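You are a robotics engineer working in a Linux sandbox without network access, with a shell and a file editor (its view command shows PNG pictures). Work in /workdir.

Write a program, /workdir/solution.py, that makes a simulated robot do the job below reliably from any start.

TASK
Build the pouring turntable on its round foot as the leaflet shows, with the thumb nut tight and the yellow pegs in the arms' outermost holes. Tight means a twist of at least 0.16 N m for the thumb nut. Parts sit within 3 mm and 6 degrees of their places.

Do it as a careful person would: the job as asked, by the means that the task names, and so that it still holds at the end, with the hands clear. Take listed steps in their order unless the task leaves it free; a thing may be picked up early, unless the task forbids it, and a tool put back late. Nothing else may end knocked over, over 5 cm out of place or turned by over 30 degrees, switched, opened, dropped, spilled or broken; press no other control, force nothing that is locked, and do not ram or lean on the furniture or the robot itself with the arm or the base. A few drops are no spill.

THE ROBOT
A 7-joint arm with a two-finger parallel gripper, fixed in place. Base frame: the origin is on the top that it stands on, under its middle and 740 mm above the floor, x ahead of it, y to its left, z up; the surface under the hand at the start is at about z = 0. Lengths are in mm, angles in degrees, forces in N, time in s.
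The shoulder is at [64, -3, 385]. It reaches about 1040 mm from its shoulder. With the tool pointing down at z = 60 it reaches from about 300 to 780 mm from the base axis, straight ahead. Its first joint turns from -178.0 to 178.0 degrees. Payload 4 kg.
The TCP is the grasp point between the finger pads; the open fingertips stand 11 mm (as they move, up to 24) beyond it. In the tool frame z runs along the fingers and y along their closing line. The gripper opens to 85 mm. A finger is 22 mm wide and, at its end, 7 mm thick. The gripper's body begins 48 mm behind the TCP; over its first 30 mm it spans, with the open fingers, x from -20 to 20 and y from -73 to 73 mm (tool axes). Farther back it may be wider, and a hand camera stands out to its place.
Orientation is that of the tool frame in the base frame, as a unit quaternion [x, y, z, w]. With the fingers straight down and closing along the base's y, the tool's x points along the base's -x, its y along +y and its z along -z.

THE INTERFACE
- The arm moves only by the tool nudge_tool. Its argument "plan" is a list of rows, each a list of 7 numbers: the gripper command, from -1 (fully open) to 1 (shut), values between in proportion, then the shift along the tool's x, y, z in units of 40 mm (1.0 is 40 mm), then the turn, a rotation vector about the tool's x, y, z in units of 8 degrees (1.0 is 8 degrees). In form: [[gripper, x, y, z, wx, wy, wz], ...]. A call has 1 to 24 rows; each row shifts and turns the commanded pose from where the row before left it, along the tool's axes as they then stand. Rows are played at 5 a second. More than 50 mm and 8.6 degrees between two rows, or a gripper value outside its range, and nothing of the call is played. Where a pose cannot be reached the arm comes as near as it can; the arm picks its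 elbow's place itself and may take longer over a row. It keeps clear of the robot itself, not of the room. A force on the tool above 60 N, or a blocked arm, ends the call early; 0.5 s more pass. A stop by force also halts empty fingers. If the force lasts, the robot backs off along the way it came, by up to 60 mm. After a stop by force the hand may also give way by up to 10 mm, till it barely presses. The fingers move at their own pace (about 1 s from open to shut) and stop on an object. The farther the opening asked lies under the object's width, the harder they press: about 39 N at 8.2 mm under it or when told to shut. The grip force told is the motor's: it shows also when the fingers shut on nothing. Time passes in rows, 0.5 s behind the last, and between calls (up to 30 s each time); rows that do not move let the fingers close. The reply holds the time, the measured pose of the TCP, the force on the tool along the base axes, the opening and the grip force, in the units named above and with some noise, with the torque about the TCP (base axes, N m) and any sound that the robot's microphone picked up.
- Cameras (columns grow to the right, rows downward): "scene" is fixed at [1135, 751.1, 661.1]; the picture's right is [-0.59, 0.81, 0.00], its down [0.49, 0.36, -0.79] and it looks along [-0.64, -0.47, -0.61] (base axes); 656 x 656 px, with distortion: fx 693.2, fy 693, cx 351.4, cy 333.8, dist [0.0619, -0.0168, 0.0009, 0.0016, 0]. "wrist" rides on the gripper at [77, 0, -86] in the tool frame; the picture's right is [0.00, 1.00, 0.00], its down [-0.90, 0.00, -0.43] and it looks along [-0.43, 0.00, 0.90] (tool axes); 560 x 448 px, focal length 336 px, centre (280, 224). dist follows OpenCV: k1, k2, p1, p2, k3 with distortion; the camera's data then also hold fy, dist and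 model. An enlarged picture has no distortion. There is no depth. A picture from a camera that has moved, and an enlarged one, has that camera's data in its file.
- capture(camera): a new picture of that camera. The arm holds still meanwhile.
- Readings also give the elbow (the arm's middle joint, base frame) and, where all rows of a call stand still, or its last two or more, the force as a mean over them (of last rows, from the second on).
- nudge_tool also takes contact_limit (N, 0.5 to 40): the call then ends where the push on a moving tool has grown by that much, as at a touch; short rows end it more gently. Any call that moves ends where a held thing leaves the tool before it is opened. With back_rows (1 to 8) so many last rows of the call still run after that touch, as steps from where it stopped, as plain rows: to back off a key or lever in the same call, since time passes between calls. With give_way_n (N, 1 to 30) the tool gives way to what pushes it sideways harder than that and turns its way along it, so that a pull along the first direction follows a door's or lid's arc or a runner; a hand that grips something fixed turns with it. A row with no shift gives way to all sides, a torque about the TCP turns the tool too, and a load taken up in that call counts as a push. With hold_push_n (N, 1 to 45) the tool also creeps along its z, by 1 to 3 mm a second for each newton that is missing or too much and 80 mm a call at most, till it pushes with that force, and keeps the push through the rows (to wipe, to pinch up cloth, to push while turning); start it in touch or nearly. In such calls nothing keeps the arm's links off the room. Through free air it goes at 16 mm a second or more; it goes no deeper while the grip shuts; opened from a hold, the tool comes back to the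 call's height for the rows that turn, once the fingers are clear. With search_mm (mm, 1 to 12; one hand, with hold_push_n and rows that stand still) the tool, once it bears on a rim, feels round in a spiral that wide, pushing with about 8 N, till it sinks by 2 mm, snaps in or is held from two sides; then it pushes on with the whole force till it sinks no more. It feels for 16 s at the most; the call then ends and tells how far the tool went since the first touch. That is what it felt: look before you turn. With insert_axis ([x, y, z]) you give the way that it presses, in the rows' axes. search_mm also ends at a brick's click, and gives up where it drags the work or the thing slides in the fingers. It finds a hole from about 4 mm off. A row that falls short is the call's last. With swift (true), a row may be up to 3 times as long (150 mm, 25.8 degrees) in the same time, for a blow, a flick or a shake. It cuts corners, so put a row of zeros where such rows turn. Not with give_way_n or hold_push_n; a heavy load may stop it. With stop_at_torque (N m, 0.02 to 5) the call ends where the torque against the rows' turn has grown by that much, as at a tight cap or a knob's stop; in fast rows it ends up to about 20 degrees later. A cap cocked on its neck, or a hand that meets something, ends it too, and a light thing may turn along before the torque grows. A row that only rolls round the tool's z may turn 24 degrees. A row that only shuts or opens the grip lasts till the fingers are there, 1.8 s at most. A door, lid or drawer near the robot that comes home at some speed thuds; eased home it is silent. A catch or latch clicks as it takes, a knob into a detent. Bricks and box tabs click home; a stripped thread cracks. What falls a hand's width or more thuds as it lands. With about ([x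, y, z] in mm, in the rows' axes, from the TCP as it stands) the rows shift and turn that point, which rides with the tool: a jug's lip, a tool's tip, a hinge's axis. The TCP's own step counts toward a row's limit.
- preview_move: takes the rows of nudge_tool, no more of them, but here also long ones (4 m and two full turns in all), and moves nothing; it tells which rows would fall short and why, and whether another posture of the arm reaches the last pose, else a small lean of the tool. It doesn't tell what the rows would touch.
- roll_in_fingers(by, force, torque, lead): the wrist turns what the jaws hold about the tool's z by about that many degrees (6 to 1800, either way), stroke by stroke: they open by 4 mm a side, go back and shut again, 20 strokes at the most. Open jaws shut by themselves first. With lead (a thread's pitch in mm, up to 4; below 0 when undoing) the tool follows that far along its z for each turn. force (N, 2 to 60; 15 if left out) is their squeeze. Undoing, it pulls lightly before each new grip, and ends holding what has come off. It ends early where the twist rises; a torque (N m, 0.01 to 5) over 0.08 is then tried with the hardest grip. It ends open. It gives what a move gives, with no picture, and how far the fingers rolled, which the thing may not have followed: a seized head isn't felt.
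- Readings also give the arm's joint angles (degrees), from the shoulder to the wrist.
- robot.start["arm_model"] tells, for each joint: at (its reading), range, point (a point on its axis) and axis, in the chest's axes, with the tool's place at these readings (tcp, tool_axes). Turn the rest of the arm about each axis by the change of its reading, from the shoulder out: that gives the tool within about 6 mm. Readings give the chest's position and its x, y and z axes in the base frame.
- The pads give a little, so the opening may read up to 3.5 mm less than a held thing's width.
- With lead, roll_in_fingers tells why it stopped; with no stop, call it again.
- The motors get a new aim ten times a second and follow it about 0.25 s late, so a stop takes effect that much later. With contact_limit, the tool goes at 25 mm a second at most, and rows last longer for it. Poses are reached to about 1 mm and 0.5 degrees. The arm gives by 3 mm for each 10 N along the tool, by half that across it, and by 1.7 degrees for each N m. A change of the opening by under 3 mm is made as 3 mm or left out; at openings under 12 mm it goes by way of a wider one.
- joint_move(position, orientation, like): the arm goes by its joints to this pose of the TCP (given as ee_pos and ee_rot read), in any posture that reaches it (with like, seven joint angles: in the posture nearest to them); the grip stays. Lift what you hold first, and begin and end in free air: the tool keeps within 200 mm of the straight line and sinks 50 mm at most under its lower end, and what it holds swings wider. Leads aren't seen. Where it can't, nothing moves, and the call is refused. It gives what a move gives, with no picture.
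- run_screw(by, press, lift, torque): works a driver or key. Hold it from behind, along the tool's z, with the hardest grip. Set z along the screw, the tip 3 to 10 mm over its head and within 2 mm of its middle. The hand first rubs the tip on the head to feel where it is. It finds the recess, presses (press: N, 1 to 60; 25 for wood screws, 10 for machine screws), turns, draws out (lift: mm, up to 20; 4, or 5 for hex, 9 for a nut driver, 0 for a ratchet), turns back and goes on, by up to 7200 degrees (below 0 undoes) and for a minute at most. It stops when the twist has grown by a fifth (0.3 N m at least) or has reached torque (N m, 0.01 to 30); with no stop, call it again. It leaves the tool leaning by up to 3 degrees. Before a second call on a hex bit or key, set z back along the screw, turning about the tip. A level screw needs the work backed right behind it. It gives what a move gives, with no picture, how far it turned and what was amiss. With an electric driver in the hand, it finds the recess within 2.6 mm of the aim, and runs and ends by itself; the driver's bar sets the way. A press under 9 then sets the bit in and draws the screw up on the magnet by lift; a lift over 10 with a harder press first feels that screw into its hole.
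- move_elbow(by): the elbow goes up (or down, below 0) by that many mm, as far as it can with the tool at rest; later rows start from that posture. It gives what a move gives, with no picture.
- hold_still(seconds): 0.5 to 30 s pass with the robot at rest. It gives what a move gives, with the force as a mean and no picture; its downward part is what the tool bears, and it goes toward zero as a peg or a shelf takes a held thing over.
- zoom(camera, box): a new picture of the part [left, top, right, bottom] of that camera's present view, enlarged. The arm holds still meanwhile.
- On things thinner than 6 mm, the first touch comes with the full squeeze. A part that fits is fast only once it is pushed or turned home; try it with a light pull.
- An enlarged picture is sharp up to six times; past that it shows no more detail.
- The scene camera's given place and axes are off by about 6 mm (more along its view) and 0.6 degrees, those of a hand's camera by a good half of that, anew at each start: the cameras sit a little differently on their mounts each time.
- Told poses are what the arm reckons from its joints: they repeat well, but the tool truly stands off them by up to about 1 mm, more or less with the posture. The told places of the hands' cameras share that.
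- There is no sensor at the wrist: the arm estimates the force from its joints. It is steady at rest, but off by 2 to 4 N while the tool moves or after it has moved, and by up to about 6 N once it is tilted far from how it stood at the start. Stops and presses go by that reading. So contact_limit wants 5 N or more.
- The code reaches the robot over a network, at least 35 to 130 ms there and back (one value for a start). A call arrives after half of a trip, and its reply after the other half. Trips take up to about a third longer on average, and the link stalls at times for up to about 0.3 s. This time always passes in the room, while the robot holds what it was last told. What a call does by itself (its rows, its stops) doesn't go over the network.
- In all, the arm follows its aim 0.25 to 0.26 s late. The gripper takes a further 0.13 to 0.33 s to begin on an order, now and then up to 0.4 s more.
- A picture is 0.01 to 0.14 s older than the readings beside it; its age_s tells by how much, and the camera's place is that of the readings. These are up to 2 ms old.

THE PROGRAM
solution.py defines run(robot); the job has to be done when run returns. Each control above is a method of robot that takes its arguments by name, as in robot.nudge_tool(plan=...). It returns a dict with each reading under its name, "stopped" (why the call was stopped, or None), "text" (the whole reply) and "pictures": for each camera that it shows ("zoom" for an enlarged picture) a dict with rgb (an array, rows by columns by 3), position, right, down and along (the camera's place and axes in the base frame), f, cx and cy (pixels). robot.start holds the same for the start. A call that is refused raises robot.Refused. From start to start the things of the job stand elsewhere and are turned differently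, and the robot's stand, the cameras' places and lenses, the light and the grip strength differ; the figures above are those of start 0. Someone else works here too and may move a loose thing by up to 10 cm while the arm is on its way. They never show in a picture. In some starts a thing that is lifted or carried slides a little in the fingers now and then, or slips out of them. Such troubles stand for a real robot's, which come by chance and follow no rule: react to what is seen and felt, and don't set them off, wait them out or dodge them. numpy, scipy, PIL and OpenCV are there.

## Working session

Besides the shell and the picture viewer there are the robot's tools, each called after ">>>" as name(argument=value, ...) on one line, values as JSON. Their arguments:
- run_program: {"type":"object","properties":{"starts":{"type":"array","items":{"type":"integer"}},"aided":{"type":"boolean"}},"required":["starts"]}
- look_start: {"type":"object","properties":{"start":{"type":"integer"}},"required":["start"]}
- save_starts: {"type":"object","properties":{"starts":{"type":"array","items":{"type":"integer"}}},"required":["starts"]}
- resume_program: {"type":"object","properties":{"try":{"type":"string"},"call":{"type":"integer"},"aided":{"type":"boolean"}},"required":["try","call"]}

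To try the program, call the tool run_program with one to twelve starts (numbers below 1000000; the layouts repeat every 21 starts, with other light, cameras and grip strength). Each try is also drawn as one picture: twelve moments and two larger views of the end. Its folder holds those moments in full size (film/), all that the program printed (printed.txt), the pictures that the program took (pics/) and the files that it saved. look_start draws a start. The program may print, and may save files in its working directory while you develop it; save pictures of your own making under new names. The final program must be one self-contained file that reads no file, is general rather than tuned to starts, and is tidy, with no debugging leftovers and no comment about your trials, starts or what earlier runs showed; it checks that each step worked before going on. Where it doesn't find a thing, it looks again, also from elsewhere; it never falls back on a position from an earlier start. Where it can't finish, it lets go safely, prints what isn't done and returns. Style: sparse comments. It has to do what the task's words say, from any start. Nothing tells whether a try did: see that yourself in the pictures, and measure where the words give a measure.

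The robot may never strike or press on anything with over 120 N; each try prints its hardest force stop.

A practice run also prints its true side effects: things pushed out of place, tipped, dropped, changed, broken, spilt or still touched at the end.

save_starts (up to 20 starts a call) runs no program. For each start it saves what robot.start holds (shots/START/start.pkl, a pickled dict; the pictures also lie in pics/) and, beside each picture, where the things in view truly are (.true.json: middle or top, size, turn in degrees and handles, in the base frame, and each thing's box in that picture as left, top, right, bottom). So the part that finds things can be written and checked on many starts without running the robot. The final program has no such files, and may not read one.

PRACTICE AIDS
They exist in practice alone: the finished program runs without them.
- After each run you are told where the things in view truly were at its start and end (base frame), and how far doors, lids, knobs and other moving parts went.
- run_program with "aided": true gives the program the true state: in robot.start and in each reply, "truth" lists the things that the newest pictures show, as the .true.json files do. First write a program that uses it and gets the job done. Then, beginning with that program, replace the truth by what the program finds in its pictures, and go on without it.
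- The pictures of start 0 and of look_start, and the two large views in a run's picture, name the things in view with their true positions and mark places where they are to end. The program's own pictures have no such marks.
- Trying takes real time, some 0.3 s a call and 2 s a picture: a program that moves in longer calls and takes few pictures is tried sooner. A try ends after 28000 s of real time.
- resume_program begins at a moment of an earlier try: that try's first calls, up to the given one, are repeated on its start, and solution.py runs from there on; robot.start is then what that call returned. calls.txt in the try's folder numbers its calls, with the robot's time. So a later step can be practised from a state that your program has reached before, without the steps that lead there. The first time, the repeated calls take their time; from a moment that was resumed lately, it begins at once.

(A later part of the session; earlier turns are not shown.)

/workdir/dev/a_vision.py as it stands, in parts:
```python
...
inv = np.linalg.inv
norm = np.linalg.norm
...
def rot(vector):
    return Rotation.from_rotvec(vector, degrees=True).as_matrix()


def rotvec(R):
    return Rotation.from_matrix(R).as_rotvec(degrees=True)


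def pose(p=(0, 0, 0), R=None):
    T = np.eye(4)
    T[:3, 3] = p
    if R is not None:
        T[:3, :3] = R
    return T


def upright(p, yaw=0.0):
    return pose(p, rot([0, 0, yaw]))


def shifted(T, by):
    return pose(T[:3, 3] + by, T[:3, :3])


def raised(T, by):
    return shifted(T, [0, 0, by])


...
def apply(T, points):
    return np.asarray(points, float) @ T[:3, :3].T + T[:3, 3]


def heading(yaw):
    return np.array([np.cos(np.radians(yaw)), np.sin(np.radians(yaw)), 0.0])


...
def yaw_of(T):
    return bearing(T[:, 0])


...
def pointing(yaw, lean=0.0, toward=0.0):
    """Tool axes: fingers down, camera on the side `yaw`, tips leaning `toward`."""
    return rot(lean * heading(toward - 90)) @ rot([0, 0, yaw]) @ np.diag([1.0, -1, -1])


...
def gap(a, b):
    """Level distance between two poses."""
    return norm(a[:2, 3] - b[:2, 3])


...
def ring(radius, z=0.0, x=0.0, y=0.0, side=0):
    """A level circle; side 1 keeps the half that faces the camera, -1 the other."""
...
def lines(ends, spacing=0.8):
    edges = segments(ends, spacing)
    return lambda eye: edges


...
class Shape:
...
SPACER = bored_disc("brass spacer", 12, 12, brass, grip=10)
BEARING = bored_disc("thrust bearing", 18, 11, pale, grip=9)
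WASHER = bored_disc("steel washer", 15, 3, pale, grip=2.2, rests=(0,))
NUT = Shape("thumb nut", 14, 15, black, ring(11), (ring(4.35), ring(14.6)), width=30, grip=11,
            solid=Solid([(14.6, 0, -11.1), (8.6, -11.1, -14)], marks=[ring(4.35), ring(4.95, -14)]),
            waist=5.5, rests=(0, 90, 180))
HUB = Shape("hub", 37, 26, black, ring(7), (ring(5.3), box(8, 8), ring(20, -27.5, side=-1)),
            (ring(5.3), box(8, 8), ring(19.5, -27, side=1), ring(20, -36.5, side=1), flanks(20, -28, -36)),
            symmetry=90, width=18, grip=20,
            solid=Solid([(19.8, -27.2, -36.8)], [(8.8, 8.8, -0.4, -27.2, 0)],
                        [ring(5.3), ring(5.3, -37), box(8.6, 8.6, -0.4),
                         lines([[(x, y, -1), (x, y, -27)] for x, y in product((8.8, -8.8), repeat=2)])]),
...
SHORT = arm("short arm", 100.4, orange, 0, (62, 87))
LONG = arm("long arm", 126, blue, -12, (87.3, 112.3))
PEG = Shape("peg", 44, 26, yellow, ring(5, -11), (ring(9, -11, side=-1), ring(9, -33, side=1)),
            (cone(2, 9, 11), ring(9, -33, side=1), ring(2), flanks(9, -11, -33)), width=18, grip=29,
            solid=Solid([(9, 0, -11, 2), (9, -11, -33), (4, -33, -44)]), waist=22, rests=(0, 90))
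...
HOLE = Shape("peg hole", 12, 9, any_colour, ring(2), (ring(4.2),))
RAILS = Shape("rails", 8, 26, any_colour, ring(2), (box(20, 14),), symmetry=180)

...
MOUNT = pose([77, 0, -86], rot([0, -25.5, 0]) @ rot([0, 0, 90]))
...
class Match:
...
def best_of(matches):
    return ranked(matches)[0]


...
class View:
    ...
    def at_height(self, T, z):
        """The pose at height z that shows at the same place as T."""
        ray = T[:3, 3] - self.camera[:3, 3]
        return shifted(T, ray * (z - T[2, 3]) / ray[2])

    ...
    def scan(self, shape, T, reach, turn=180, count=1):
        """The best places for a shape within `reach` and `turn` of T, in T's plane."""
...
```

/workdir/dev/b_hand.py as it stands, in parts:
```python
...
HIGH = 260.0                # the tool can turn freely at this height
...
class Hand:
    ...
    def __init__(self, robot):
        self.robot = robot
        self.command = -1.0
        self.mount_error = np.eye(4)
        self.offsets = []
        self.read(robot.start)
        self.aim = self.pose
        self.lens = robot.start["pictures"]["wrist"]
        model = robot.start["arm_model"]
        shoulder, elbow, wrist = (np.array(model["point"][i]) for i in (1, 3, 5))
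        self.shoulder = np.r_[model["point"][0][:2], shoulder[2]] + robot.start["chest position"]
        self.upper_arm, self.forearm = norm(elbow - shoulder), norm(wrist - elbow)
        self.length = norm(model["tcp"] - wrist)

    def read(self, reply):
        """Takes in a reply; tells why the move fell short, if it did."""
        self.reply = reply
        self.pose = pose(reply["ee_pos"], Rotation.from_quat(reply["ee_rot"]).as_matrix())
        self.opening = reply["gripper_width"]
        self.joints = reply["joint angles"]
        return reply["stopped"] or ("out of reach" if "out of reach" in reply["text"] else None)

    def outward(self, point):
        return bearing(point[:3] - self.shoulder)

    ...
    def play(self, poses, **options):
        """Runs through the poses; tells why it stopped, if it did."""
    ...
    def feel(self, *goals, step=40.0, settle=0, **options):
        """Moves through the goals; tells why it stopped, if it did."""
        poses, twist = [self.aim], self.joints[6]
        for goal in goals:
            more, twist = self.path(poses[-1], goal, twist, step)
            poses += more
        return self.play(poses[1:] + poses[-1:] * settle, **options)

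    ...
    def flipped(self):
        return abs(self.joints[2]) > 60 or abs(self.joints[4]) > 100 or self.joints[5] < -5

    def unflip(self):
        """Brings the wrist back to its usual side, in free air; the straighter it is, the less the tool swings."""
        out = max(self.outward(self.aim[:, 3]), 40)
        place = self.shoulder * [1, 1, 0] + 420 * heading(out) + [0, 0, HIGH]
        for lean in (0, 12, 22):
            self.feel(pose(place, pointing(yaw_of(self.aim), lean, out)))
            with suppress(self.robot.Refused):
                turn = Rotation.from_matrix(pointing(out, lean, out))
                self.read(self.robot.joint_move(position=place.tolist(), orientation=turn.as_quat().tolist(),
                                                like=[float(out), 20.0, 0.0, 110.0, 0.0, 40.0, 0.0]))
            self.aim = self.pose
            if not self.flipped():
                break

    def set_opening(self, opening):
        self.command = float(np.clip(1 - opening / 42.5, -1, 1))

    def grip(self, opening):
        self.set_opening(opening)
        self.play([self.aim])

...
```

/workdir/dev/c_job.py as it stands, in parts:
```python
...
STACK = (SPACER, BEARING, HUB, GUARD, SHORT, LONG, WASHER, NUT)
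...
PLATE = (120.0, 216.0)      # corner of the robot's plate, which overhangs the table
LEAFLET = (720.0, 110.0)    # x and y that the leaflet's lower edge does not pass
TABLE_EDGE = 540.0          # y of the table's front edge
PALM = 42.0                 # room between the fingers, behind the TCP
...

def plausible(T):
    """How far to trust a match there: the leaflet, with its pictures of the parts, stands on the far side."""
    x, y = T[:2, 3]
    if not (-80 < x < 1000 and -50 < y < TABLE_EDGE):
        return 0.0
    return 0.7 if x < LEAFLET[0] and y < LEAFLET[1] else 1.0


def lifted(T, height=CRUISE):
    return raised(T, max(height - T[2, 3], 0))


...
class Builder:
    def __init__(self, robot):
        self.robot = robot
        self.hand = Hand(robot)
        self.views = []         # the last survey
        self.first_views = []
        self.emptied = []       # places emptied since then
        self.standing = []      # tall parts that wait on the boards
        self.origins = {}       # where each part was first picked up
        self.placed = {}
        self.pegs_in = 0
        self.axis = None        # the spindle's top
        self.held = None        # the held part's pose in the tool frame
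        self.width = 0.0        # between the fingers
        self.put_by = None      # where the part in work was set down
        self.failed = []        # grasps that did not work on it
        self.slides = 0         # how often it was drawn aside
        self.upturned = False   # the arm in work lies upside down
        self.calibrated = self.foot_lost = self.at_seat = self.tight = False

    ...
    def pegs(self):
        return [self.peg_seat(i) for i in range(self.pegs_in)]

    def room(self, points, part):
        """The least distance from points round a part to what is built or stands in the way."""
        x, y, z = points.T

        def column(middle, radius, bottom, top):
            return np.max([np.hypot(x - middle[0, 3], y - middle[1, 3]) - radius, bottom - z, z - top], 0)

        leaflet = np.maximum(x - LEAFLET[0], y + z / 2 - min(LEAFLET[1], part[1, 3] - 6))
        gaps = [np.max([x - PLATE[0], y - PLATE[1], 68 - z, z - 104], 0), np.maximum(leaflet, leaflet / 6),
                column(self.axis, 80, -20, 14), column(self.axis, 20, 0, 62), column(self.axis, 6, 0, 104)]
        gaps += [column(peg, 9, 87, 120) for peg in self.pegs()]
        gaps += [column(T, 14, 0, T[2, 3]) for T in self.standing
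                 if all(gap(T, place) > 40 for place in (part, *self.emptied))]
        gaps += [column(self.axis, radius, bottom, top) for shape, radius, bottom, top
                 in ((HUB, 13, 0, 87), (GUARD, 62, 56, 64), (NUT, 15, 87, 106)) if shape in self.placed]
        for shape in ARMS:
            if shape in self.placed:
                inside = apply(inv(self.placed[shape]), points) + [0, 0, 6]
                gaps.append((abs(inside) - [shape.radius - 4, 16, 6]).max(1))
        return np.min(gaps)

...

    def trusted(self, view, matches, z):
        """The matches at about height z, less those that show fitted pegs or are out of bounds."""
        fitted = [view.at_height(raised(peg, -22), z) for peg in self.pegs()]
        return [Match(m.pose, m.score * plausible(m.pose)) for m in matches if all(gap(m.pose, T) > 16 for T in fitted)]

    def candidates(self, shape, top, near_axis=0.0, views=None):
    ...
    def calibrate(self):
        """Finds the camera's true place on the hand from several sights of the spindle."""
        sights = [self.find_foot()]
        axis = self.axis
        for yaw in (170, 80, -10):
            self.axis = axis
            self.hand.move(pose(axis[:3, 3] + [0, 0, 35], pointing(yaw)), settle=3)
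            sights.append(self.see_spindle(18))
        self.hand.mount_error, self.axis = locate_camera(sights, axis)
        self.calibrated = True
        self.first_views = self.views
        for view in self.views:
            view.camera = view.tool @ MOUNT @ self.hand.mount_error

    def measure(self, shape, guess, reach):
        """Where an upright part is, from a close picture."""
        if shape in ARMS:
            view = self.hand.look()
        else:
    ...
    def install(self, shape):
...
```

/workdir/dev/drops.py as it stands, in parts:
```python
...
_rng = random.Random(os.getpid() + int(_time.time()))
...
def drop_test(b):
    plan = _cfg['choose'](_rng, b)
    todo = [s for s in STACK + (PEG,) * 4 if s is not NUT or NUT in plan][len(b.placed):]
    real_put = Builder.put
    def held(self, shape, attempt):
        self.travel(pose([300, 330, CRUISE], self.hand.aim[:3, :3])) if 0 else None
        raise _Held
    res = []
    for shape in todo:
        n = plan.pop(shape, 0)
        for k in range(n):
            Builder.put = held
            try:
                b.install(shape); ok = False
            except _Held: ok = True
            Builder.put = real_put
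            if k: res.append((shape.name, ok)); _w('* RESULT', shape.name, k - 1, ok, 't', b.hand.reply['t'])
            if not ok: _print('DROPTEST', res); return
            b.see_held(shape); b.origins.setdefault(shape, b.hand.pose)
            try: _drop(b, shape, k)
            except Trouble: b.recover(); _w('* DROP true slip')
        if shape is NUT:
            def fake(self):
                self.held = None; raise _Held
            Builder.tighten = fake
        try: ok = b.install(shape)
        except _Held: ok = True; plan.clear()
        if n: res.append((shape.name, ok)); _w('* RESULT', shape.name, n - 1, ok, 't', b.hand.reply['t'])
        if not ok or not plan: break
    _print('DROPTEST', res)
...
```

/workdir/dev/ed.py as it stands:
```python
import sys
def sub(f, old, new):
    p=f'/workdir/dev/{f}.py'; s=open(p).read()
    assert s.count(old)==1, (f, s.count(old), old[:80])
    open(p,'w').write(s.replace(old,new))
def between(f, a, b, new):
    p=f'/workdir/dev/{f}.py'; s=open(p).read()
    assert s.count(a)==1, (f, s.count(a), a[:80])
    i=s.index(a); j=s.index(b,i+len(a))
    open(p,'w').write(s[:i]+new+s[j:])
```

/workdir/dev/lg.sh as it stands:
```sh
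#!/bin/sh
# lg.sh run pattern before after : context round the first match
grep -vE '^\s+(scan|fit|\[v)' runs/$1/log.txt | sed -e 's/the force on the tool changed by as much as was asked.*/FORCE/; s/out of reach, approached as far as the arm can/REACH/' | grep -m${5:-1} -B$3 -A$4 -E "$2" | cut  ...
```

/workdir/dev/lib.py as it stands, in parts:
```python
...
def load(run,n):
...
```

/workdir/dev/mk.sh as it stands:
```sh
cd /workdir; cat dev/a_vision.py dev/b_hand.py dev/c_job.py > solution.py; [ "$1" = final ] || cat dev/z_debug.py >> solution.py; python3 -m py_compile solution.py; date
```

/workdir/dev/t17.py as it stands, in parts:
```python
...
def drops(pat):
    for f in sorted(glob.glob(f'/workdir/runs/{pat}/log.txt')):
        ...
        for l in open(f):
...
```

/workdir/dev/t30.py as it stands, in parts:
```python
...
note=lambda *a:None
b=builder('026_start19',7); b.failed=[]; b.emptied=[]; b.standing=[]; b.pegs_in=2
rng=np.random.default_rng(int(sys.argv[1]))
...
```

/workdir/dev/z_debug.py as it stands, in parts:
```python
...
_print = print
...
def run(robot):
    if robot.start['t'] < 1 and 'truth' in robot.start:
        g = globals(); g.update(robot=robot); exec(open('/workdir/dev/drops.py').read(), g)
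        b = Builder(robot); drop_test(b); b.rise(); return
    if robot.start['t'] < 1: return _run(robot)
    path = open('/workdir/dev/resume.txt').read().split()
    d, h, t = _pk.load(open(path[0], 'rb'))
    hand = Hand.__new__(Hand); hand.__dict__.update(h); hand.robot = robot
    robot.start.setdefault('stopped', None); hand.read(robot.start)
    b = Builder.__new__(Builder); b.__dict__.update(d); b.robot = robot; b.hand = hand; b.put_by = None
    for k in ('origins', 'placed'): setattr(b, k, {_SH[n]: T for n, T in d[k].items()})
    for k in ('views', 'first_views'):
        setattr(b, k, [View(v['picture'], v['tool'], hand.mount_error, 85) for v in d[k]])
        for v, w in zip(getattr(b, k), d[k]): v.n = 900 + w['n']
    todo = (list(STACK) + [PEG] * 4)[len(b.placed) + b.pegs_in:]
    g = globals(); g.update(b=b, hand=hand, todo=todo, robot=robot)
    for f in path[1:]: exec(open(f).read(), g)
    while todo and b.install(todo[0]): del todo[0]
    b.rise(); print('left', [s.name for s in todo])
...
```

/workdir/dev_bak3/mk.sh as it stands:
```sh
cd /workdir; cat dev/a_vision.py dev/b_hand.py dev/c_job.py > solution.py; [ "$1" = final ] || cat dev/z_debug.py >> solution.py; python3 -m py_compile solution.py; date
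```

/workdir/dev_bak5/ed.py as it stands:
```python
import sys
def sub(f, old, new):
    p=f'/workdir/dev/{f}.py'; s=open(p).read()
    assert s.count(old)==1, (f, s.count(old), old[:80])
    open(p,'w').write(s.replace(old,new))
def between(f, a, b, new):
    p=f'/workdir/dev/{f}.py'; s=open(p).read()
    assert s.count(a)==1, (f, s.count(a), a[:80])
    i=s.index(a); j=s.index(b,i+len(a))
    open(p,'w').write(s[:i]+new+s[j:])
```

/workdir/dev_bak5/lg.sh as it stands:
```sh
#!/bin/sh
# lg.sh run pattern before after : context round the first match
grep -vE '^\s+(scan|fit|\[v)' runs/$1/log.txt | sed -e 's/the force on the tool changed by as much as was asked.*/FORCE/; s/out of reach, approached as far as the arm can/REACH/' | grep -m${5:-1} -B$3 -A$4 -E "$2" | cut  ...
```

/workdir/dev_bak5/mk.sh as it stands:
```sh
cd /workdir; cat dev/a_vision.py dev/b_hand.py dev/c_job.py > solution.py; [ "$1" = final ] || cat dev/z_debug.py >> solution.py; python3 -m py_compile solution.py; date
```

```bash
cd /workdir; cat > /tmp/e4.py <<'E'
exec(open('/workdir/dev/ed.py').read())
A,B,C='a_vision','b_hand','c_job'
sub(A,'''RAILS = Shape(''','''LEAFLET = Shape("leaflet's lower edge", 0, 210, any_colour, ring(2), (lines([[(-200, 0, 2), (200, 0, 2)]], 3),),
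                symmetry=180)
RAILS = Shape(''')
sub(C,'''LEAFLET = (720.0, 110.0)    # x and y that the leaflet's lower edge does not pass
''','')
between(C,'def plausible(T):','def lifted(','')
sub(C,'''        leaflet = np.maximum(x - LEAFLET[0], y + z / 2 - min(LEAFLET[1], part[1, 3] - 6))
        gaps = [np.max([x - PLATE[0], y - PLATE[1], 68 - z, z - 104], 0), np.maximum(leaflet, leaflet / 6),
''','''        leaflet = self.before_leaflet(points) - min(self.before_leaflet(part[:3, 3] * [1, 1, 0]) - 6, 0)
        gaps = [np.max([x - PLATE[0], y - PLATE[1], 68 - z, z - 104], 0), np.maximum(leaflet, leaflet / 3),
''')
sub(C,'''    def room(self, points, part):''','''    def before_leaflet(self, points):
        """How far points lie in front of the leaflet, which leans back, or beside it."""
        x, y, z = apply(inv(self.leaflet), points).T
        return np.maximum(abs(x) - LEAFLET.radius - 70, y + z / 2 - 12)

    def room(self, points, part):''')
sub(C,'''    def trusted(self, view, matches, z):
        """The matches at about height z, less those that show fitted pegs or are out of bounds."""
        fitted = [view.at_height(raised(peg, -22), z) for peg in self.pegs()]
        return [Match(m.pose, m.score * plausible(m.pose)) for m in matches if all(gap(m.pose, T) > 16 for T in fitted)]
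''','''    def plausible(self, T):
        """How far to trust a match there; the leaflet bears pictures of the parts."""
        x, y = T[:2, 3]
        if not (-80 < x < 1000 and -50 < y < TABLE_EDGE):
            return 0.0
        return 0.6 if self.before_leaflet([x, y, 0]) < -16 else 1.0

    def trusted(self, view, matches, z):
        """The matches at about height z, less those that show fitted pegs or are out of bounds."""
        fitted = [view.at_height(raised(peg, -22), z) for peg in self.pegs()]
        return [Match(m.pose, m.score * self.plausible(m.pose)) for m in matches
                if all(gap(m.pose, T) > 16 for T in fitted)]
''')
sub(C,'''        self.axis = None        # the spindle's top
''','''        self.axis = None        # the spindle's top
        self.leaflet = pose([450, 100, 0])      # its lower edge, taken to be near till it is seen
''')
sub(C,'''            view.camera = view.tool @ MOUNT @ self.hand.mount_error
''','''            view.camera = view.tool @ MOUNT @ self.hand.mount_error
        edge = best_of(view.scan(LEAFLET, raised(shifted(self.leaflet, [0, -60, 0]), 0), 80, turn=22)[0] for view in self.views)
        note("leaflet", edge.pose[:3, 3], yaw_of(edge.pose), edge.score)
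        if edge.score > 0.4:
            self.leaflet = edge.pose
''')
sub(C,'''raised(shifted(self.leaflet, [0, -60, 0]), 0)''','''shifted(self.leaflet, [0, -60, 0])''')
E
python3 /tmp/e4.py; sh dev/mk.sh; sed -i "s/b.pegs_in=2/b.pegs_in=2; b.leaflet=upright([450,31,0],12)/" dev/t30.py;  python3 dev/t30.py 1 > /tmp/o1 & python3 dev/t30.py 2 > /tmp/o2; wait; cat /tmp/o1 /tmp/o2 | awk '$4>200'
```

```text
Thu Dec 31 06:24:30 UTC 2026
[434.63 231.44 104.  ]
r 121 a 342 axis-rel   70 off-diag   36 [550. 194.] ['room   7.5 lean  33 w 44', 'room   8.9 lean  22 w 18'] 3.4s
r 110 a 284 axis-rel    5 off-diag  -23 [461. 125.] ['room  -0.3 lean  33 w 18', 'room   7.9 lean  11 w 18'] 3.2s
r 148 a 261 axis-rel  -66 off-diag  -14 [411.  86.] ['room  14.5 lean  22 w 44', 'room  14.5 lean  22 w 44'] 2.1s
r 100 a 349 axis-rel   17 off-diag   13 [532. 213.] ['room   3.8 lean  33 w 18', 'room   4.6 lean  33 w 18'] 6.6s
r 127 a 280 axis-rel  -59 off-diag  -21 [456. 106.] ['room   5.2 lean  22 w 44', 'room   8.4 lean  11 w 18'] 2.2s
r 128 a 307 axis-rel   87 off-diag   35 [512. 129.] ['room   1.3 lean  22 w 44', 'room   6.6 lean   0 w 18'] 2.3s
r 99 a 295 axis-rel  -49 off-diag   18 [477. 142.] ['room   2.7 lean  33 w 18', 'room   2.7 lean  33 w 18'] 10.7s
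r 101 a 289 axis-rel  -40 off-diag  -41 [467. 135.] ['room  -7.2 lean  22 w 18', 'room   2.0 lean  22 w 18'] 10.8s
r 141 a 310 axis-rel    5 off-diag    0 [526. 123.] ['room  16.7 lean  22 w 18', 'room  16.8 lean  22 w 18'] 1.7s
r 138 a 347 axis-rel   67 off-diag   35 [569. 200.] ['room  15.8 lean  11 w 44', 'room   7.6 lean   0 w 18'] 2.9s
r 130 a 331 axis-rel  -33 off-diag   36 [549. 168.] ['room  15.2 lean  33 w 18', 'room  18.1 lean  33 w 18'] 1.9s
[434.63 231.44 104.  ]
r 126 a 262 axis-rel  -15 off-diag   27 [418. 107.] ['room  -0.9 lean  11 w 18', 'room   8.8 lean  11 w 18'] 6.6s
r 106 a 237 axis-rel  -34 off-diag  -15 [376. 142.] ['room  -6.7 lean  11 w 18', 'room  -6.3 lean  11 w 18'] 3.9s
r 116 a 241 axis-rel  -89 off-diag   -8 [378. 130.] ['room   5.8 lean  22 w 18', 'room   5.9 lean  11 w 18'] 2.4s
r 148 a 246 axis-rel   75 off-diag  -13 [374.  96.] ['room   5.0 lean  11 w 18', 'room   5.0 lean  11 w 18'] 0.5s
r 109 a 333 axis-rel   17 off-diag  -17 [532. 181.] ['room   4.4 lean  22 w 18', 'room   6.8 lean  22 w 18'] 1.2s
r 131 a 306 axis-rel  -74 off-diag    8 [511. 125.] ['room   6.5 lean   0 w 18', 'room   9.1 lean  11 w 18'] 0.2s
r 121 a 214 axis-rel  -83 off-diag   -0 [334. 164.] ['room   6.9 lean  33 w 18', 'room   6.4 lean  33 w 18'] 3.8s
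r 144 a 221 axis-rel   78 off-diag   -4 [326. 137.] ['room   5.3 lean  22 w 18', 'room  18.8 lean  33 w 18'] 1.9s
r 144 a 301 axis-rel   18 off-diag  -10 [508. 108.] ['room  10.1 lean  11 w 18', 'room   7.1 lean  11 w 18'] 1.1s
r 126 a 276 axis-rel   51 off-diag   15 [447. 107.] ['room   9.7 lean   0 w 44', 'room   7.8 lean  11 w 44'] 6.0s
r 91 a 300 axis-rel  -84 off-diag   -6 [480. 152.] ['room   0.3 lean  33 w 18', 'room   0.5 lean  22 w 18'] 9.6s
r 119 a 223 axis-rel  -42 off-diag   10 [348. 150.] ['room  -2.3 lean  11 w 18', 'room   6.6 lean  22 w 18'] 7.2s
r 135 a 207 axis-rel   15 off-diag  -19 [314. 171.] ['room  -2.9 lean  22 w 18', 'room  -4.0 lean  11 w 18'] 3.5s
```

```bash
cd /workdir; sh dev/lg.sh 026_start15 'picked short arm 0.0' 3 6; sed -n 95,125p runs/026_start15/calls.txt | tr '\n' ';'; cat > dev/x5.py <<'E'
hand.aim = hand.pose; hand.set_opening(hand.opening); b.views = []; b.held = None
if not hasattr(b, 'leaflet'): b.leaflet = upright([450, 30, 0], 10)
del todo[2:]
E
echo "/workdir/runs/026_start15/state_4.pkl /workdir/dev/x5.py" > dev/resume.txt
```

```text
  >> t 168.3 [785.5, 248.9, 41.9] yaw 100 F [0.8, -0.3, 1.0] w 42.4 j [14, 83, -23, 25, 25, 63, 74] 
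  >> t 169.5 [785.9, 249.2, 35.4] yaw 100 F [1.0, 1.7, 3.4] w 42.4 j [14, 84, -23, 25, 25, 63, 74] 
  >> t 171.1 [785.9, 248.5, 34.2] yaw 100 F [-1.0, 0.6, -0.3] w 0.0 j [14, 84, -23, 24, 25, 63, 74] 
* picked short arm 0.0 [ 0.41 -0.41 -0.  ] lean 9.5 bend 62.1 part [783.6 281.7  21. ] room 10.3 held lean 9
  >> t 172.6 [785.6, 249.1, 35.2] yaw 100 F [-0.5, -0.3, 1.8] w 42.4 j [14, 84, -23, 24, 25, 63, 74] 
  >> t 173.7 [785.3, 248.8, 65.0] yaw 100 F [-0.5, 0.5, 1.4] w 42.4 j [14, 81, -23, 25, 25, 65, 74] 
PRINT short arm: the fingers missed the short arm
  >> t 174.4 [785.5, 248.9, 64.3] yaw 100 F [-0.5, 0.6, 1.1] w 42.4 j [14, 81, -23, 25, 25, 65, 74] 
  >> t 176.2 [780.6, 247.9, 174.5] yaw 100 F [1.3, -0.2, 0.8] w 42.4 j [14, 73, -24, 24, 24, 74, 75] 
  >> t 180.8 [801.4, 284.8, 91.3] yaw 10 F [0.4, 0.3, 0.6] w 60.4 j [18, 75, -14, 35, 21, 53, -20] 
95 138.3 s nudge_tool;96 140.1 s nudge_tool;97 141.5 s nudge_tool;98 142.4 s nudge_tool;99 146.2 s nudge_tool;100 146.2 s zoom;101 146.7 s zoom;102 146.8 s zoom;103 148.7 s nudge_tool;104 150.2 s nudge_tool;105 153.4 s nudge_tool;106 154.8 s nudge_tool;107 156.3 s nudge_tool;108 156.3 s zoom;109 156.5 s zoom;110 163.8 s nudge_tool;111 163.8 s capture;112 165.7 s nudge_tool;113 165.7 s capture;114 166.9 s nudge_tool;115 168.3 s nudge_tool;116 169.5 s nudge_tool;117 171.1 s nudge_tool;118 172.6 s nudge_tool;119 173.7 s nudge_tool;120 174.4 s nudge_tool;121 176.2 s nudge_tool;122 180.8 s nudge_tool;123 182.8 s nudge_tool;124 184.3 s nudge_tool;125 185.6 s nudge_tool;
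```

>>> resume_program(try="026_start15", call=121, aided=true)

```text
start 15: the program ran to its end; ended at 352 s after 86 calls; force stops 0; side effects: none; picture: runs/027_start15/film.png
truly, at the start (base frame, mm): turntable foot middle [466.0, 225.0, 52.0], turned 173.0 degrees; brass spacer middle [257.0, 396.0, 15.0], turned 172.0 degrees; thrust bearing middle [247.0, 327.0, 15.0], turned 172.0 degrees; turntable hub middle [235.0, 238.0, 27.0], turned -168.0 degrees; drip guard middle [107.0, 260.0, 16.0], turned -178.0 degrees; short turntable arm middle [783.0, 282.0, 15.0], turned -80.0 degrees; long turntable arm middle [862.0, 296.0, 15.0], turned -80.0 degrees; steel washer middle [171.0, 413.0, 19.0], turned 172.0 degrees; canvas peg middle [674.0, 354.0, 34.0], turned -170.0 degrees; canvas peg middle [684.0, 295.0, 34.0], turned -170.0 degrees; canvas peg middle [695.0, 236.0, 34.0], turned -170.0 degrees; canvas peg middle [706.0, 177.0, 34.0], turned -170.0 degrees; thumb nut middle [87.0, 409.0, 16.0], turned 172.0 degrees; turntable leaflet middle [493.0, -71.0, 133.0], turned -165.0 degrees; parts board middle [773.0, 280.0, 12.0], turned -170.0 degrees
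truly, at the end (base frame, mm): turntable foot middle [466.0, 225.0, 52.0], turned 173.0 degrees; turntable hub middle [466.0, 225.0, 69.0], turned -106.0 degrees; drip guard middle [466.0, 225.0, 68.0], turned 164.0 degrees; short turntable arm middle [466.0, 225.0, 81.0], turned -106.0 degrees; long turntable arm middle [466.0, 225.0, 81.0], turned 164.0 degrees; steel washer middle [171.0, 413.0, 19.0], turned 172.0 degrees; canvas peg middle [674.0, 354.0, 34.0], turned -170.0 degrees; canvas peg middle [684.0, 295.0, 34.0], turned -170.0 degrees; canvas peg middle [695.0, 236.0, 34.0], turned -170.0 degrees; thumb nut middle [87.0, 409.0, 16.0], turned 172.0 degrees; turntable leaflet middle [493.0, -71.0, 133.0], turned -165.0 degrees; parts board middle [159.0, 309.0, 9.0], turned 172.0 degrees; parts board middle [773.0, 280.0, 12.0], turned -170.0 degrees
short arm: the fingers met something beside the short arm
left []
```

```bash
cd /workdir; grep -E '^\*|PRINT' runs/027_start15/log.txt | cut -c1-200
```

```text
* ==== install short arm state_4.pkl t 176.2
* flat [([735.0, 241.0, 21.0], 0.64), ([740.0, 209.0, 21.0], 0.36)]
* slide short arm [24.53  4.82  0.  ] [ 1.11  0.38 -0.41] [-1.7, 0.1, 5.5]
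* slid [18.31  3.78 -0.41] [-1.7, 1.0, 4.6]
PRINT short arm: the fingers met something beside the short arm
* picked short arm 32.4 [0.58 0.07 1.21] lean 2.0 bend 70.4 part [751.2 245.3  20.9] room 0.5 held lean 2
* held short arm expected [32.06  0.2  14.89] moved [-0.54 -0.06  2.12] [-1.15 -2.86 -0.17] 0.85
* shank [ 0.05  0.11 -0.42] -0.1
* down short arm 0 left [ 0.16 -0.29 -0.37] short 0
* placed short arm [ 0.28 -0.1  -0.86] 0.76 [0.84 1.   1.   0.2  0.29 0.95  nan 1.  ]
* ==== install long arm state_5.pkl t 256.9
* flat [([860.0, 296.0, 21.0], 0.68), ([848.0, 338.0, 21.0], 0.27)]
* fallen long arm v [15, 16] middle [765.  278.   14.7] tilt 1 toward -1 low 8.2 score 0.64 [0.56 0.71]
* picked long arm 32.9 [ 0.49 -0.05  0.4 ] lean 6.0 bend 66.6 part [765.2 277.9  21. ] room 2.0 held lean 6
* held long arm expected [32.26  0.68 14.5 ] moved [0.04 0.12 0.46] [-1.04 -0.07 -0.23] 0.98
* shank [ 0.22  0.24 -0.07] 0.12
* down long arm 0 left [-0.08  0.28  5.16] short 0
* down long arm 0 left [-0.18  0.18 -0.44] short 0
* placed long arm [ 0.15  0.37 -1.3 ] 0.7 [0.95 0.82 0.02 1.    nan  nan  nan]
PRINT left []
```

```bash
cd /workdir; tail -3 runs/026_start16/calls.txt; grep -n '27[0-9]\.[0-9] s' runs/026_start16/calls.txt; cat > dev/x6.py <<'E'
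hand.aim = hand.pose; hand.command = 1.0
_print('before', hand.joints, hand.flipped())
hand.unflip()
_print('after', hand.joints, hand.flipped(), hand.pose[:3, 3])
todo.clear()
E
echo "/workdir/runs/026_start16/state_0.pkl /workdir/dev/x6.py" > dev/resume.txt
```

```text
207 350.3 s nudge_tool
208 351.3 s nudge_tool
209 352.1 s nudge_tool
127:127 273.0 s nudge_tool
128:128 275.9 s nudge_tool
129:129 276.7 s nudge_tool
130:130 277.8 s nudge_tool
131:131 278.8 s nudge_tool
```

>>> resume_program(try="026_start16", call=130, aided=true)

```text
start 16: the program ran to its end; ended at 284 s after 7 calls; force stops 0; side effects: sp spacer is still touched; picture: runs/028_start16/film.png
truly, at the start (base frame, mm): turntable foot middle [447.0, 201.0, 52.0], turned 159.0 degrees; brass spacer middle [246.0, 377.0, 15.0], turned 166.0 degrees; thrust bearing middle [230.0, 309.0, 15.0], turned 166.0 degrees; turntable hub middle [208.0, 222.0, 27.0], turned -174.0 degrees; drip guard middle [83.0, 257.0, 16.0], turned 176.0 degrees; short turntable arm middle [752.0, 269.0, 15.0], turned -82.0 degrees; long turntable arm middle [831.0, 280.0, 15.0], turned -82.0 degrees; steel washer middle [163.0, 403.0, 19.0], turned 166.0 degrees; canvas peg middle [646.0, 346.0, 34.0], turned -172.0 degrees; canvas peg middle [654.0, 286.0, 34.0], turned -172.0 degrees; canvas peg middle [662.0, 227.0, 34.0], turned -172.0 degrees; canvas peg middle [670.0, 167.0, 34.0], turned -172.0 degrees; thumb nut middle [78.0, 408.0, 16.0], turned 166.0 degrees; turntable leaflet middle [455.0, -40.0, 133.0], turned -175.0 degrees; parts board middle [742.0, 268.0, 12.0], turned -172.0 degrees
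truly, at the end (base frame, mm): turntable foot middle [447.0, 201.0, 52.0], turned 159.0 degrees; brass spacer middle [238.0, 389.0, 242.0], turned -85.0 degrees; thrust bearing middle [230.0, 309.0, 15.0], turned 166.0 degrees; turntable hub middle [208.0, 222.0, 27.0], turned -174.0 degrees; drip guard middle [83.0, 257.0, 16.0], turned 176.0 degrees; short turntable arm middle [752.0, 269.0, 15.0], turned -82.0 degrees; long turntable arm middle [831.0, 280.0, 15.0], turned -82.0 degrees; steel washer middle [163.0, 403.0, 19.0], turned 166.0 degrees; canvas peg middle [646.0, 346.0, 34.0], turned -172.0 degrees; canvas peg middle [654.0, 286.0, 34.0], turned -172.0 degrees; canvas peg middle [662.0, 227.0, 34.0], turned -172.0 degrees; canvas peg middle [670.0, 167.0, 34.0], turned -172.0 degrees; thumb nut middle [78.0, 408.0, 16.0], turned 166.0 degrees; parts board middle [140.0, 300.0, 9.0], turned 166.0 degrees
before [112.1, 46.0, 43.5, 107.1, 175.5, -42.4, -98.9] True
after [74.9, 14.7, 11.9, 126.4, 167.4, -17.9, -78.0] True [235.  382.6 260.1]
left []
```

```bash
cd /workdir; cut -c1-260 runs/028_start16/log.txt; cat runs/028_start16/calls.txt | tail -8; cat runs/028_start16/printed.txt | tail
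```

```text
  >> t 277.8 [234.6, 382.6, 174.8] yaw 155 F [1.3, -0.9, 0.7] w 24.0 j [112, 46, 43, 107, 175, -42, -98] 
  >> t 279.3 [233.5, 382.3, 260.6] yaw 155 F [1.8, 0.0, -0.2] w 23.5 j [95, 28, 43, 105, 156, -54, -67] 
  >> t 281.6 [234.5, 381.7, 260.2] yaw 155 F [1.8, 0.7, 0.3] w 23.5 j [77, 18, 14, 116, 171, -33, -82] 
  >> t 282.7 [235.0, 382.6, 260.1] yaw 155 F [2.5, -1.2, -0.3] w 23.5 j [74, 14, 11, 126, 167, -17, -78] 
  >> t 283.7 [234.9, 382.7, 260.0] yaw 155 F [2.6, -1.2, -0.3] w 23.5 j [74, 14, 12, 126, 167, -18, -78] 
PRINT left []
127 273.0 s nudge_tool
128 275.9 s nudge_tool
129 276.7 s nudge_tool
130 277.8 s nudge_tool
131 279.3 s nudge_tool
132 281.6 s nudge_tool
133 282.7 s nudge_tool
134 283.7 s nudge_tool
before [112.1, 46.0, 43.5, 107.1, 175.5, -42.4, -98.9] True
after [74.9, 14.7, 11.9, 126.4, 167.4, -17.9, -78.0] True [235.  382.6 260.1]
left []
```

```bash
cd /workdir; cat > dev/x6.py <<'E'
hand.aim = hand.pose; hand.command = 1.0
out = 66
place = hand.shoulder * [1, 1, 0] + 420 * heading(out) + [0, 0, HIGH]
def jm(p, R, like):
    try:
        hand.read(robot.joint_move(position=[float(v) for v in p], orientation=Rotation.from_matrix(R).as_quat().tolist(), **({'like': like} if like else {})))
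        hand.aim = hand.pose; _print('ok', hand.joints, hand.reply['text'][:0])
    except robot.Refused as e: _print('refused', str(e)[:300])
for lean in (0, 22):
    hand.feel(pose(place, pointing(155, lean, out)))
    _print(lean, hand.joints)
    jm(place, pointing(out, lean, out), [float(out), 20.0, 0.0, 110.0, 0.0, 40.0, 0.0])
    jm(place, pointing(155, lean, out), [float(out), 20.0, 0.0, 110.0, 0.0, 20.0, 90.0])
    jm(place + [0, 0, 100], pointing(out), [float(out), 20.0, 0.0, 110.0, 0.0, 40.0, 0.0])
todo.clear()
E
```

```text
(no output)
```

>>> resume_program(try="026_start16", call=130, aided=true)

```text
start 16: the program ran to its end; ended at 283 s after 9 calls; force stops 0; side effects: sp spacer is still touched; picture: runs/029_start16/film.png
truly, at the start (base frame, mm): turntable foot middle [447.0, 201.0, 52.0], turned 159.0 degrees; brass spacer middle [246.0, 377.0, 15.0], turned 166.0 degrees; thrust bearing middle [230.0, 309.0, 15.0], turned 166.0 degrees; turntable hub middle [208.0, 222.0, 27.0], turned -174.0 degrees; drip guard middle [83.0, 257.0, 16.0], turned 176.0 degrees; short turntable arm middle [752.0, 269.0, 15.0], turned -82.0 degrees; long turntable arm middle [831.0, 280.0, 15.0], turned -82.0 degrees; steel washer middle [163.0, 403.0, 19.0], turned 166.0 degrees; canvas peg middle [646.0, 346.0, 34.0], turned -172.0 degrees; canvas peg middle [654.0, 286.0, 34.0], turned -172.0 degrees; canvas peg middle [662.0, 227.0, 34.0], turned -172.0 degrees; canvas peg middle [670.0, 167.0, 34.0], turned -172.0 degrees; thumb nut middle [78.0, 408.0, 16.0], turned 166.0 degrees; turntable leaflet middle [455.0, -40.0, 133.0], turned -175.0 degrees; parts board middle [742.0, 268.0, 12.0], turned -172.0 degrees
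truly, at the end (base frame, mm): turntable foot middle [447.0, 201.0, 52.0], turned 159.0 degrees; brass spacer middle [233.0, 391.0, 242.0], turned -78.0 degrees; thrust bearing middle [230.0, 309.0, 15.0], turned 166.0 degrees; turntable hub middle [208.0, 222.0, 27.0], turned -174.0 degrees; drip guard middle [83.0, 257.0, 16.0], turned 176.0 degrees; short turntable arm middle [752.0, 269.0, 15.0], turned -82.0 degrees; long turntable arm middle [831.0, 280.0, 15.0], turned -82.0 degrees; steel washer middle [163.0, 403.0, 19.0], turned 166.0 degrees; canvas peg middle [646.0, 346.0, 34.0], turned -172.0 degrees; canvas peg middle [654.0, 286.0, 34.0], turned -172.0 degrees; canvas peg middle [662.0, 227.0, 34.0], turned -172.0 degrees; canvas peg middle [670.0, 167.0, 34.0], turned -172.0 degrees; thumb nut middle [78.0, 408.0, 16.0], turned 166.0 degrees; parts board middle [140.0, 300.0, 9.0], turned 166.0 degrees
0 [96.2, 28.6, 43.1, 105.5, 156.6, -54.9, -67.7]
refused it found no way there; nothing moved
refused it found no way there; nothing moved
refused it found no way there; nothing moved
22 [75.3, 14.5, 11.2, 126.7, 169.2, -17.4, -80.2]
refused it found no way there; nothing moved
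refused it found no way there; nothing moved
refused it found no way there; nothing moved
left []
```

```bash
cd /workdir; cat > dev/x6.py <<'E'
hand.aim = hand.pose; hand.command = 1.0
out = 66
place = hand.shoulder * [1, 1, 0] + 420 * heading(out) + [0, 0, HIGH]
def jm(tag, p, R, like):
    try:
        hand.read(robot.joint_move(position=[float(v) for v in p], orientation=Rotation.from_matrix(R).as_quat().tolist(), **({'like': [float(v) for v in like]} if like else {})))
        hand.aim = hand.pose; _print(tag, 'ok', hand.joints, hand.reply['t']); return True
    except robot.Refused as e: _print(tag, 'refused', str(e)[:300])
hand.feel(pose(place, pointing(155, 22, out)))
_print(hand.joints)
jm('same', place + [0, 0, 10], pointing(155, 22, out), hand.joints)
jm('nolike', place, pointing(155, 22, out), None)
for yaw in (155, 110, 66, 20, -30):
  for lean in (30, 22):
    if jm(f'y{yaw} l{lean}', place, pointing(yaw, lean, out), [out, 10, 0, 130, 0, 15, yaw - out]) and not hand.flipped(): break
  if not hand.flipped(): break
if hand.flipped():
    jm('half', place, pointing(155, 22, out + 40), [out, 10, 0, 130, 90, -15, 0])
    hand.grip(50)
    jm('empty', place, pointing(out, 22, out), [out, 10, 0, 130, 0, 15, 0])
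todo.clear()
E
```

```text
(no output)
```

>>> resume_program(try="026_start16", call=130, aided=true)

```text
start 16: the program ran to its end; ended at 292 s after 17 calls; force stops 0; side effects: none; picture: runs/030_start16/film.png
truly, at the start (base frame, mm): turntable foot middle [447.0, 201.0, 52.0], turned 159.0 degrees; brass spacer middle [246.0, 377.0, 15.0], turned 166.0 degrees; thrust bearing middle [230.0, 309.0, 15.0], turned 166.0 degrees; turntable hub middle [208.0, 222.0, 27.0], turned -174.0 degrees; drip guard middle [83.0, 257.0, 16.0], turned 176.0 degrees; short turntable arm middle [752.0, 269.0, 15.0], turned -82.0 degrees; long turntable arm middle [831.0, 280.0, 15.0], turned -82.0 degrees; steel washer middle [163.0, 403.0, 19.0], turned 166.0 degrees; canvas peg middle [646.0, 346.0, 34.0], turned -172.0 degrees; canvas peg middle [654.0, 286.0, 34.0], turned -172.0 degrees; canvas peg middle [662.0, 227.0, 34.0], turned -172.0 degrees; canvas peg middle [670.0, 167.0, 34.0], turned -172.0 degrees; thumb nut middle [78.0, 408.0, 16.0], turned 166.0 degrees; turntable leaflet middle [455.0, -40.0, 133.0], turned -175.0 degrees; parts board middle [742.0, 268.0, 12.0], turned -172.0 degrees
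truly, at the end (base frame, mm): turntable foot middle [447.0, 201.0, 52.0], turned 159.0 degrees; brass spacer middle [215.0, 394.0, 15.0], turned -112.0 degrees; thrust bearing middle [230.0, 309.0, 15.0], turned 166.0 degrees; turntable hub middle [208.0, 222.0, 27.0], turned -174.0 degrees; drip guard middle [83.0, 257.0, 16.0], turned 176.0 degrees; short turntable arm middle [752.0, 269.0, 15.0], turned -82.0 degrees; long turntable arm middle [831.0, 280.0, 15.0], turned -82.0 degrees; steel washer middle [163.0, 403.0, 19.0], turned 166.0 degrees; canvas peg middle [646.0, 346.0, 34.0], turned -172.0 degrees; canvas peg middle [654.0, 286.0, 34.0], turned -172.0 degrees; canvas peg middle [662.0, 227.0, 34.0], turned -172.0 degrees; canvas peg middle [670.0, 167.0, 34.0], turned -172.0 degrees; thumb nut middle [78.0, 408.0, 16.0], turned 166.0 degrees; parts board middle [140.0, 300.0, 9.0], turned 166.0 degrees
[112.7, 37.4, 47.0, 114.5, 168.9, -34.3, -89.5]
same refused it found no way there; nothing moved
nolike refused it found no way there; nothing moved
y155 l30 refused it found no way there; nothing moved
y155 l22 refused it found no way there; nothing moved
y110 l30 refused it found no way there; nothing moved
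y110 l22 refused it found no way there; nothing moved
y66 l30 refused it found no way there; nothing moved
y66 l22 refused it found no way there; nothing moved
y20 l30 refused it found no way there; nothing moved
y20 l22 refused it found no way there; nothing moved
y-30 l30 refused it found no way there; nothing moved
y-30 l22 refused it found no way there; nothing moved
half refused it found no way there; nothing moved
empty ok [66.8, 14.6, 1.3, 126.7, -1.4, 16.6, 1.5] 291.4
left []
```

```bash
cd /workdir; cat > dev/x6.py <<'E'
hand.aim = hand.pose; hand.command = 1.0
model = robot.start.get('arm_model') or _pk.load(open('/workdir/shots/16/start.pkl', 'rb'))['arm_model']
chest = np.array(robot.start['chest position'])
def pose_at(joints):
    T = pose(chest)
    for at, point, axis, angle in zip(model['at'], np.array(model['point']), np.array(model['axis']), joints):
        T = T @ pose(point, rot((angle - at) * axis)) @ pose(-point)
    return T @ pose(model['tcp'], rot(rotvec(np.transpose(model['tool_axes']))))
now = np.array(hand.joints)
E = inv(pose_at(now)) @ hand.pose
_print('fk', E[:3, 3], rotvec(E[:3, :3]))
out = max(hand.outward(hand.aim[:, 3]), 40)
bent = 25 * np.sign(now[5])
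stages = np.array([now, [out, 15, 0, 100, now[4], bent, now[6]], [out, 15, 0, 100, 0, bent, 0], [out, 15, 0, 100, 0, 65, 0]])
for a, c in zip(stages, stages[1:]):
    s = hand.play([pose_at(q) @ E for q in np.linspace(a, c, int(abs(c - a).max() / 2.5) + 2)])
    _print(s, hand.joints, hand.pose[:3, 3].round(), hand.reply['t'])
todo.clear()
E
```

```text
(no output)
```

>>> resume_program(try="026_start16", call=130, aided=true)

```text
start 16: the program crashed; ended at 282 s after 2 calls; force stops 0; side effects: sp spacer is still touched; picture: runs/031_start16/film.png
truly, at the start (base frame, mm): turntable foot middle [447.0, 201.0, 52.0], turned 159.0 degrees; brass spacer middle [246.0, 377.0, 15.0], turned 166.0 degrees; thrust bearing middle [230.0, 309.0, 15.0], turned 166.0 degrees; turntable hub middle [208.0, 222.0, 27.0], turned -174.0 degrees; drip guard middle [83.0, 257.0, 16.0], turned 176.0 degrees; short turntable arm middle [752.0, 269.0, 15.0], turned -82.0 degrees; long turntable arm middle [831.0, 280.0, 15.0], turned -82.0 degrees; steel washer middle [163.0, 403.0, 19.0], turned 166.0 degrees; canvas peg middle [646.0, 346.0, 34.0], turned -172.0 degrees; canvas peg middle [654.0, 286.0, 34.0], turned -172.0 degrees; canvas peg middle [662.0, 227.0, 34.0], turned -172.0 degrees; canvas peg middle [670.0, 167.0, 34.0], turned -172.0 degrees; thumb nut middle [78.0, 408.0, 16.0], turned 166.0 degrees; turntable leaflet middle [455.0, -40.0, 133.0], turned -175.0 degrees; parts board middle [742.0, 268.0, 12.0], turned -172.0 degrees
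truly, at the end (base frame, mm): turntable foot middle [447.0, 201.0, 52.0], turned 159.0 degrees; brass spacer middle [277.0, 533.0, 318.0], turned -94.0 degrees; thrust bearing middle [230.0, 309.0, 15.0], turned 166.0 degrees; turntable hub middle [208.0, 222.0, 27.0], turned -174.0 degrees; drip guard middle [83.0, 257.0, 16.0], turned 176.0 degrees; short turntable arm middle [752.0, 269.0, 15.0], turned -82.0 degrees; long turntable arm middle [831.0, 280.0, 15.0], turned -82.0 degrees; steel washer middle [163.0, 403.0, 19.0], turned 166.0 degrees; canvas peg middle [646.0, 346.0, 34.0], turned -172.0 degrees; canvas peg middle [654.0, 286.0, 34.0], turned -172.0 degrees; canvas peg middle [662.0, 227.0, 34.0], turned -172.0 degrees; canvas peg middle [670.0, 167.0, 34.0], turned -172.0 degrees; thumb nut middle [78.0, 408.0, 16.0], turned 166.0 degrees; parts board middle [140.0, 300.0, 9.0], turned 166.0 degrees
fk [-0.04 -0.41  0.15] [ 0.11  0.04 -0.05]
out of reach [95.8, 23.8, 37.6, 102.4, 151.5, -31.8, -77.9] [273. 524. 335.] 281.9
Traceback (most recent call last):
  File "solution.py", line 1874, in run
    for f in path[1:]: exec(open(f).read(), g)
                       ~~~~^^^^^^^^^^^^^^^^^^^
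  File "<string>", line 16, in <module>
  File "solution.py", line 752, in play
    stopped = self.read(self.robot.nudge_tool(plan=plan, **options))
                        ~~~~~~~~~~~~~~~~~~~~~^^^^^^^^^^^^^^^^^^^^^^
Refused: row 1 steps farther than a row can; nothing moved
```

```bash
cd /workdir; python3 - <<'E'
s=open('/workdir/dev/x6.py').read()
s=s[:s.index('now = np.array')]+'''
out = max(hand.outward(hand.aim[:, 3]), 40)
hand.feel(pose(hand.shoulder * [1, 1, 0] + 420 * heading(out) + [0, 0, HIGH], pointing(yaw_of(hand.aim))))
_print(hand.joints)
for joint, angle in ((5, 25 * np.sign(hand.joints[5])), (6, 0), (4, 0), (5, 50)):
    now = np.array(hand.joints); goal = now.copy(); goal[joint] = angle
    E = inv(pose_at(now)) @ hand.aim
    s = hand.play([pose_at(q) @ E for q in np.linspace(now, goal, int(abs(goal - now).max() / 6) + 2)])
    _print(s, hand.joints, hand.pose[:3, 3].round(), hand.reply['t'])
hand.read(robot.move_elbow(by=200)); _print(hand.joints, hand.reply['t'])
todo.clear()
'''
open('/workdir/dev/x6.py','w').write(s)
E
```

```text
(no output)
```

>>> resume_program(try="026_start16", call=130, aided=true)

```text
start 16: the program ran to its end; ended at 297 s after 8 calls; force stops 0; side effects: sp spacer is still touched; picture: runs/032_start16/film.png
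truly, at the start (base frame, mm): turntable foot middle [447.0, 201.0, 52.0], turned 159.0 degrees; brass spacer middle [246.0, 377.0, 15.0], turned 166.0 degrees; thrust bearing middle [230.0, 309.0, 15.0], turned 166.0 degrees; turntable hub middle [208.0, 222.0, 27.0], turned -174.0 degrees; drip guard middle [83.0, 257.0, 16.0], turned 176.0 degrees; short turntable arm middle [752.0, 269.0, 15.0], turned -82.0 degrees; long turntable arm middle [831.0, 280.0, 15.0], turned -82.0 degrees; steel washer middle [163.0, 403.0, 19.0], turned 166.0 degrees; canvas peg middle [646.0, 346.0, 34.0], turned -172.0 degrees; canvas peg middle [654.0, 286.0, 34.0], turned -172.0 degrees; canvas peg middle [662.0, 227.0, 34.0], turned -172.0 degrees; canvas peg middle [670.0, 167.0, 34.0], turned -172.0 degrees; thumb nut middle [78.0, 408.0, 16.0], turned 166.0 degrees; turntable leaflet middle [455.0, -40.0, 133.0], turned -175.0 degrees; parts board middle [742.0, 268.0, 12.0], turned -172.0 degrees
truly, at the end (base frame, mm): turntable foot middle [447.0, 201.0, 52.0], turned 159.0 degrees; brass spacer middle [303.0, 349.0, 246.0], turned 178.0 degrees; thrust bearing middle [230.0, 309.0, 15.0], turned 166.0 degrees; turntable hub middle [208.0, 222.0, 27.0], turned -174.0 degrees; drip guard middle [83.0, 257.0, 16.0], turned 176.0 degrees; short turntable arm middle [752.0, 269.0, 15.0], turned -82.0 degrees; long turntable arm middle [831.0, 280.0, 15.0], turned -82.0 degrees; steel washer middle [163.0, 403.0, 19.0], turned 166.0 degrees; canvas peg middle [646.0, 346.0, 34.0], turned -172.0 degrees; canvas peg middle [654.0, 286.0, 34.0], turned -172.0 degrees; canvas peg middle [662.0, 227.0, 34.0], turned -172.0 degrees; canvas peg middle [670.0, 167.0, 34.0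], turned -172.0 degrees; thumb nut middle [78.0, 408.0, 16.0], turned 166.0 degrees; parts board middle [140.0, 300.0, 9.0], turned 166.0 degrees
[95.6, 28.6, 42.9, 105.6, 156.6, -54.8, -67.6]
None [97.1, 29.1, 45.4, 105.4, 153.6, -26.0, -65.1] [346. 486. 303.] 281.1
None [97.3, 29.1, 45.3, 105.6, 154.2, -25.5, -0.8] [347. 487. 303.] 284.1
None [94.5, 28.2, 40.5, 105.8, -4.9, -26.4, 5.8] [416. 623. 511.] 290.9
None [93.7, 28.1, 39.0, 106.1, -3.8, 49.5, 4.4] [298. 351. 265.] 294.6
[88.0, 26.5, 30.6, 106.0, 1.7, 49.3, -1.1] 295.9
left []
```

```bash
cd /workdir; cat > /tmp/e5.py <<'E'
exec(open('/workdir/dev/ed.py').read())
A,B,C='a_vision','b_hand','c_job'
between(B,'    def unflip(self):','    def set_opening','''    def pose_at(self, joints):
        """The tool's pose for joint angles, in the chest's frame."""
        model, T = self.model, np.eye(4)
        for at, point, axis, angle in zip(model["at"], np.array(model["point"]), np.array(model["axis"]), joints):
            T = T @ pose(point, rot((angle - at) * axis)) @ pose(-point)
        return T @ pose(model["tcp"], rot(rotvec(np.transpose(model["tool_axes"]))))

    def turn_joint(self, index, angle):
        by = np.eye(7)[index] * (angle - self.joints[index])
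        frame = self.aim @ inv(self.pose_at(self.joints))
        self.play([frame @ self.pose_at(self.joints + t * by) for t in np.linspace(0, 1, int(norm(by) / 6) + 2)])

    def unflip(self):
        """Brings the wrist back to its usual side and the elbow up, in free air."""
        out = max(self.outward(self.aim[:, 3]), 40)
        self.feel(pose(self.shoulder * [1, 1, 0] + 420 * heading(out) + [0, 0, HIGH], pointing(yaw_of(self.aim))))
        if abs(self.joints[4]) > 100 or self.joints[5] < 0:
            for index, angle in ((5, 25 * np.sign(self.joints[5])), (6, 0), (4, 0), (5, 50)):
                self.turn_joint(index, angle)
        self.read(self.robot.move_elbow(by=400))

''')
sub(B,'''        model = robot.start["arm_model"]
''','''        self.model = model = robot.start["arm_model"]
''')
E
python3 /tmp/e5.py; sh dev/mk.sh
cat > dev/drops_cfg.py <<'E'
def choose(rng, b):
    import os
    n = len([d for d in os.listdir('/workdir/dev/cnt')]); open(f'/workdir/dev/cnt/{os.getpid()}_{n}', 'w')
    sets = [{PEG: 7}, {PEG: 7}, {WASHER: 3, NUT: 4}, {SPACER: 4, BEARING: 3}, {PEG: 7}, {HUB: 5}, {SHORT: 3, LONG: 3}, {WASHER: 3, NUT: 4}]
    return dict(sets[n % len(sets)])
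LAST = 6
E
rm -f dev/cnt/*; python3 - <<'E'
s=open('/workdir/dev/drops.py').read()
s=s.replace("todo = [s for s in STACK + (PEG,) * 4 if s is not NUT or NUT in plan][len(b.placed):]","todo = [s for s in STACK + (PEG,) * 4][len(b.placed):]")
s=s.replace("        if shape is NUT:\n            def fake","        if shape is NUT and n and not plan:\n            def fake")
s=s.replace("        n = plan.pop(shape, 0)\n","        n = plan.pop(shape, 0)\n        if shape is PEG and n:\n            for _ in range(_rng.randrange(1, 4)): b.install(PEG)\n")
open('/workdir/dev/drops.py','w').write(s)
E
```

```text
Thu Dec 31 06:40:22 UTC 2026
```

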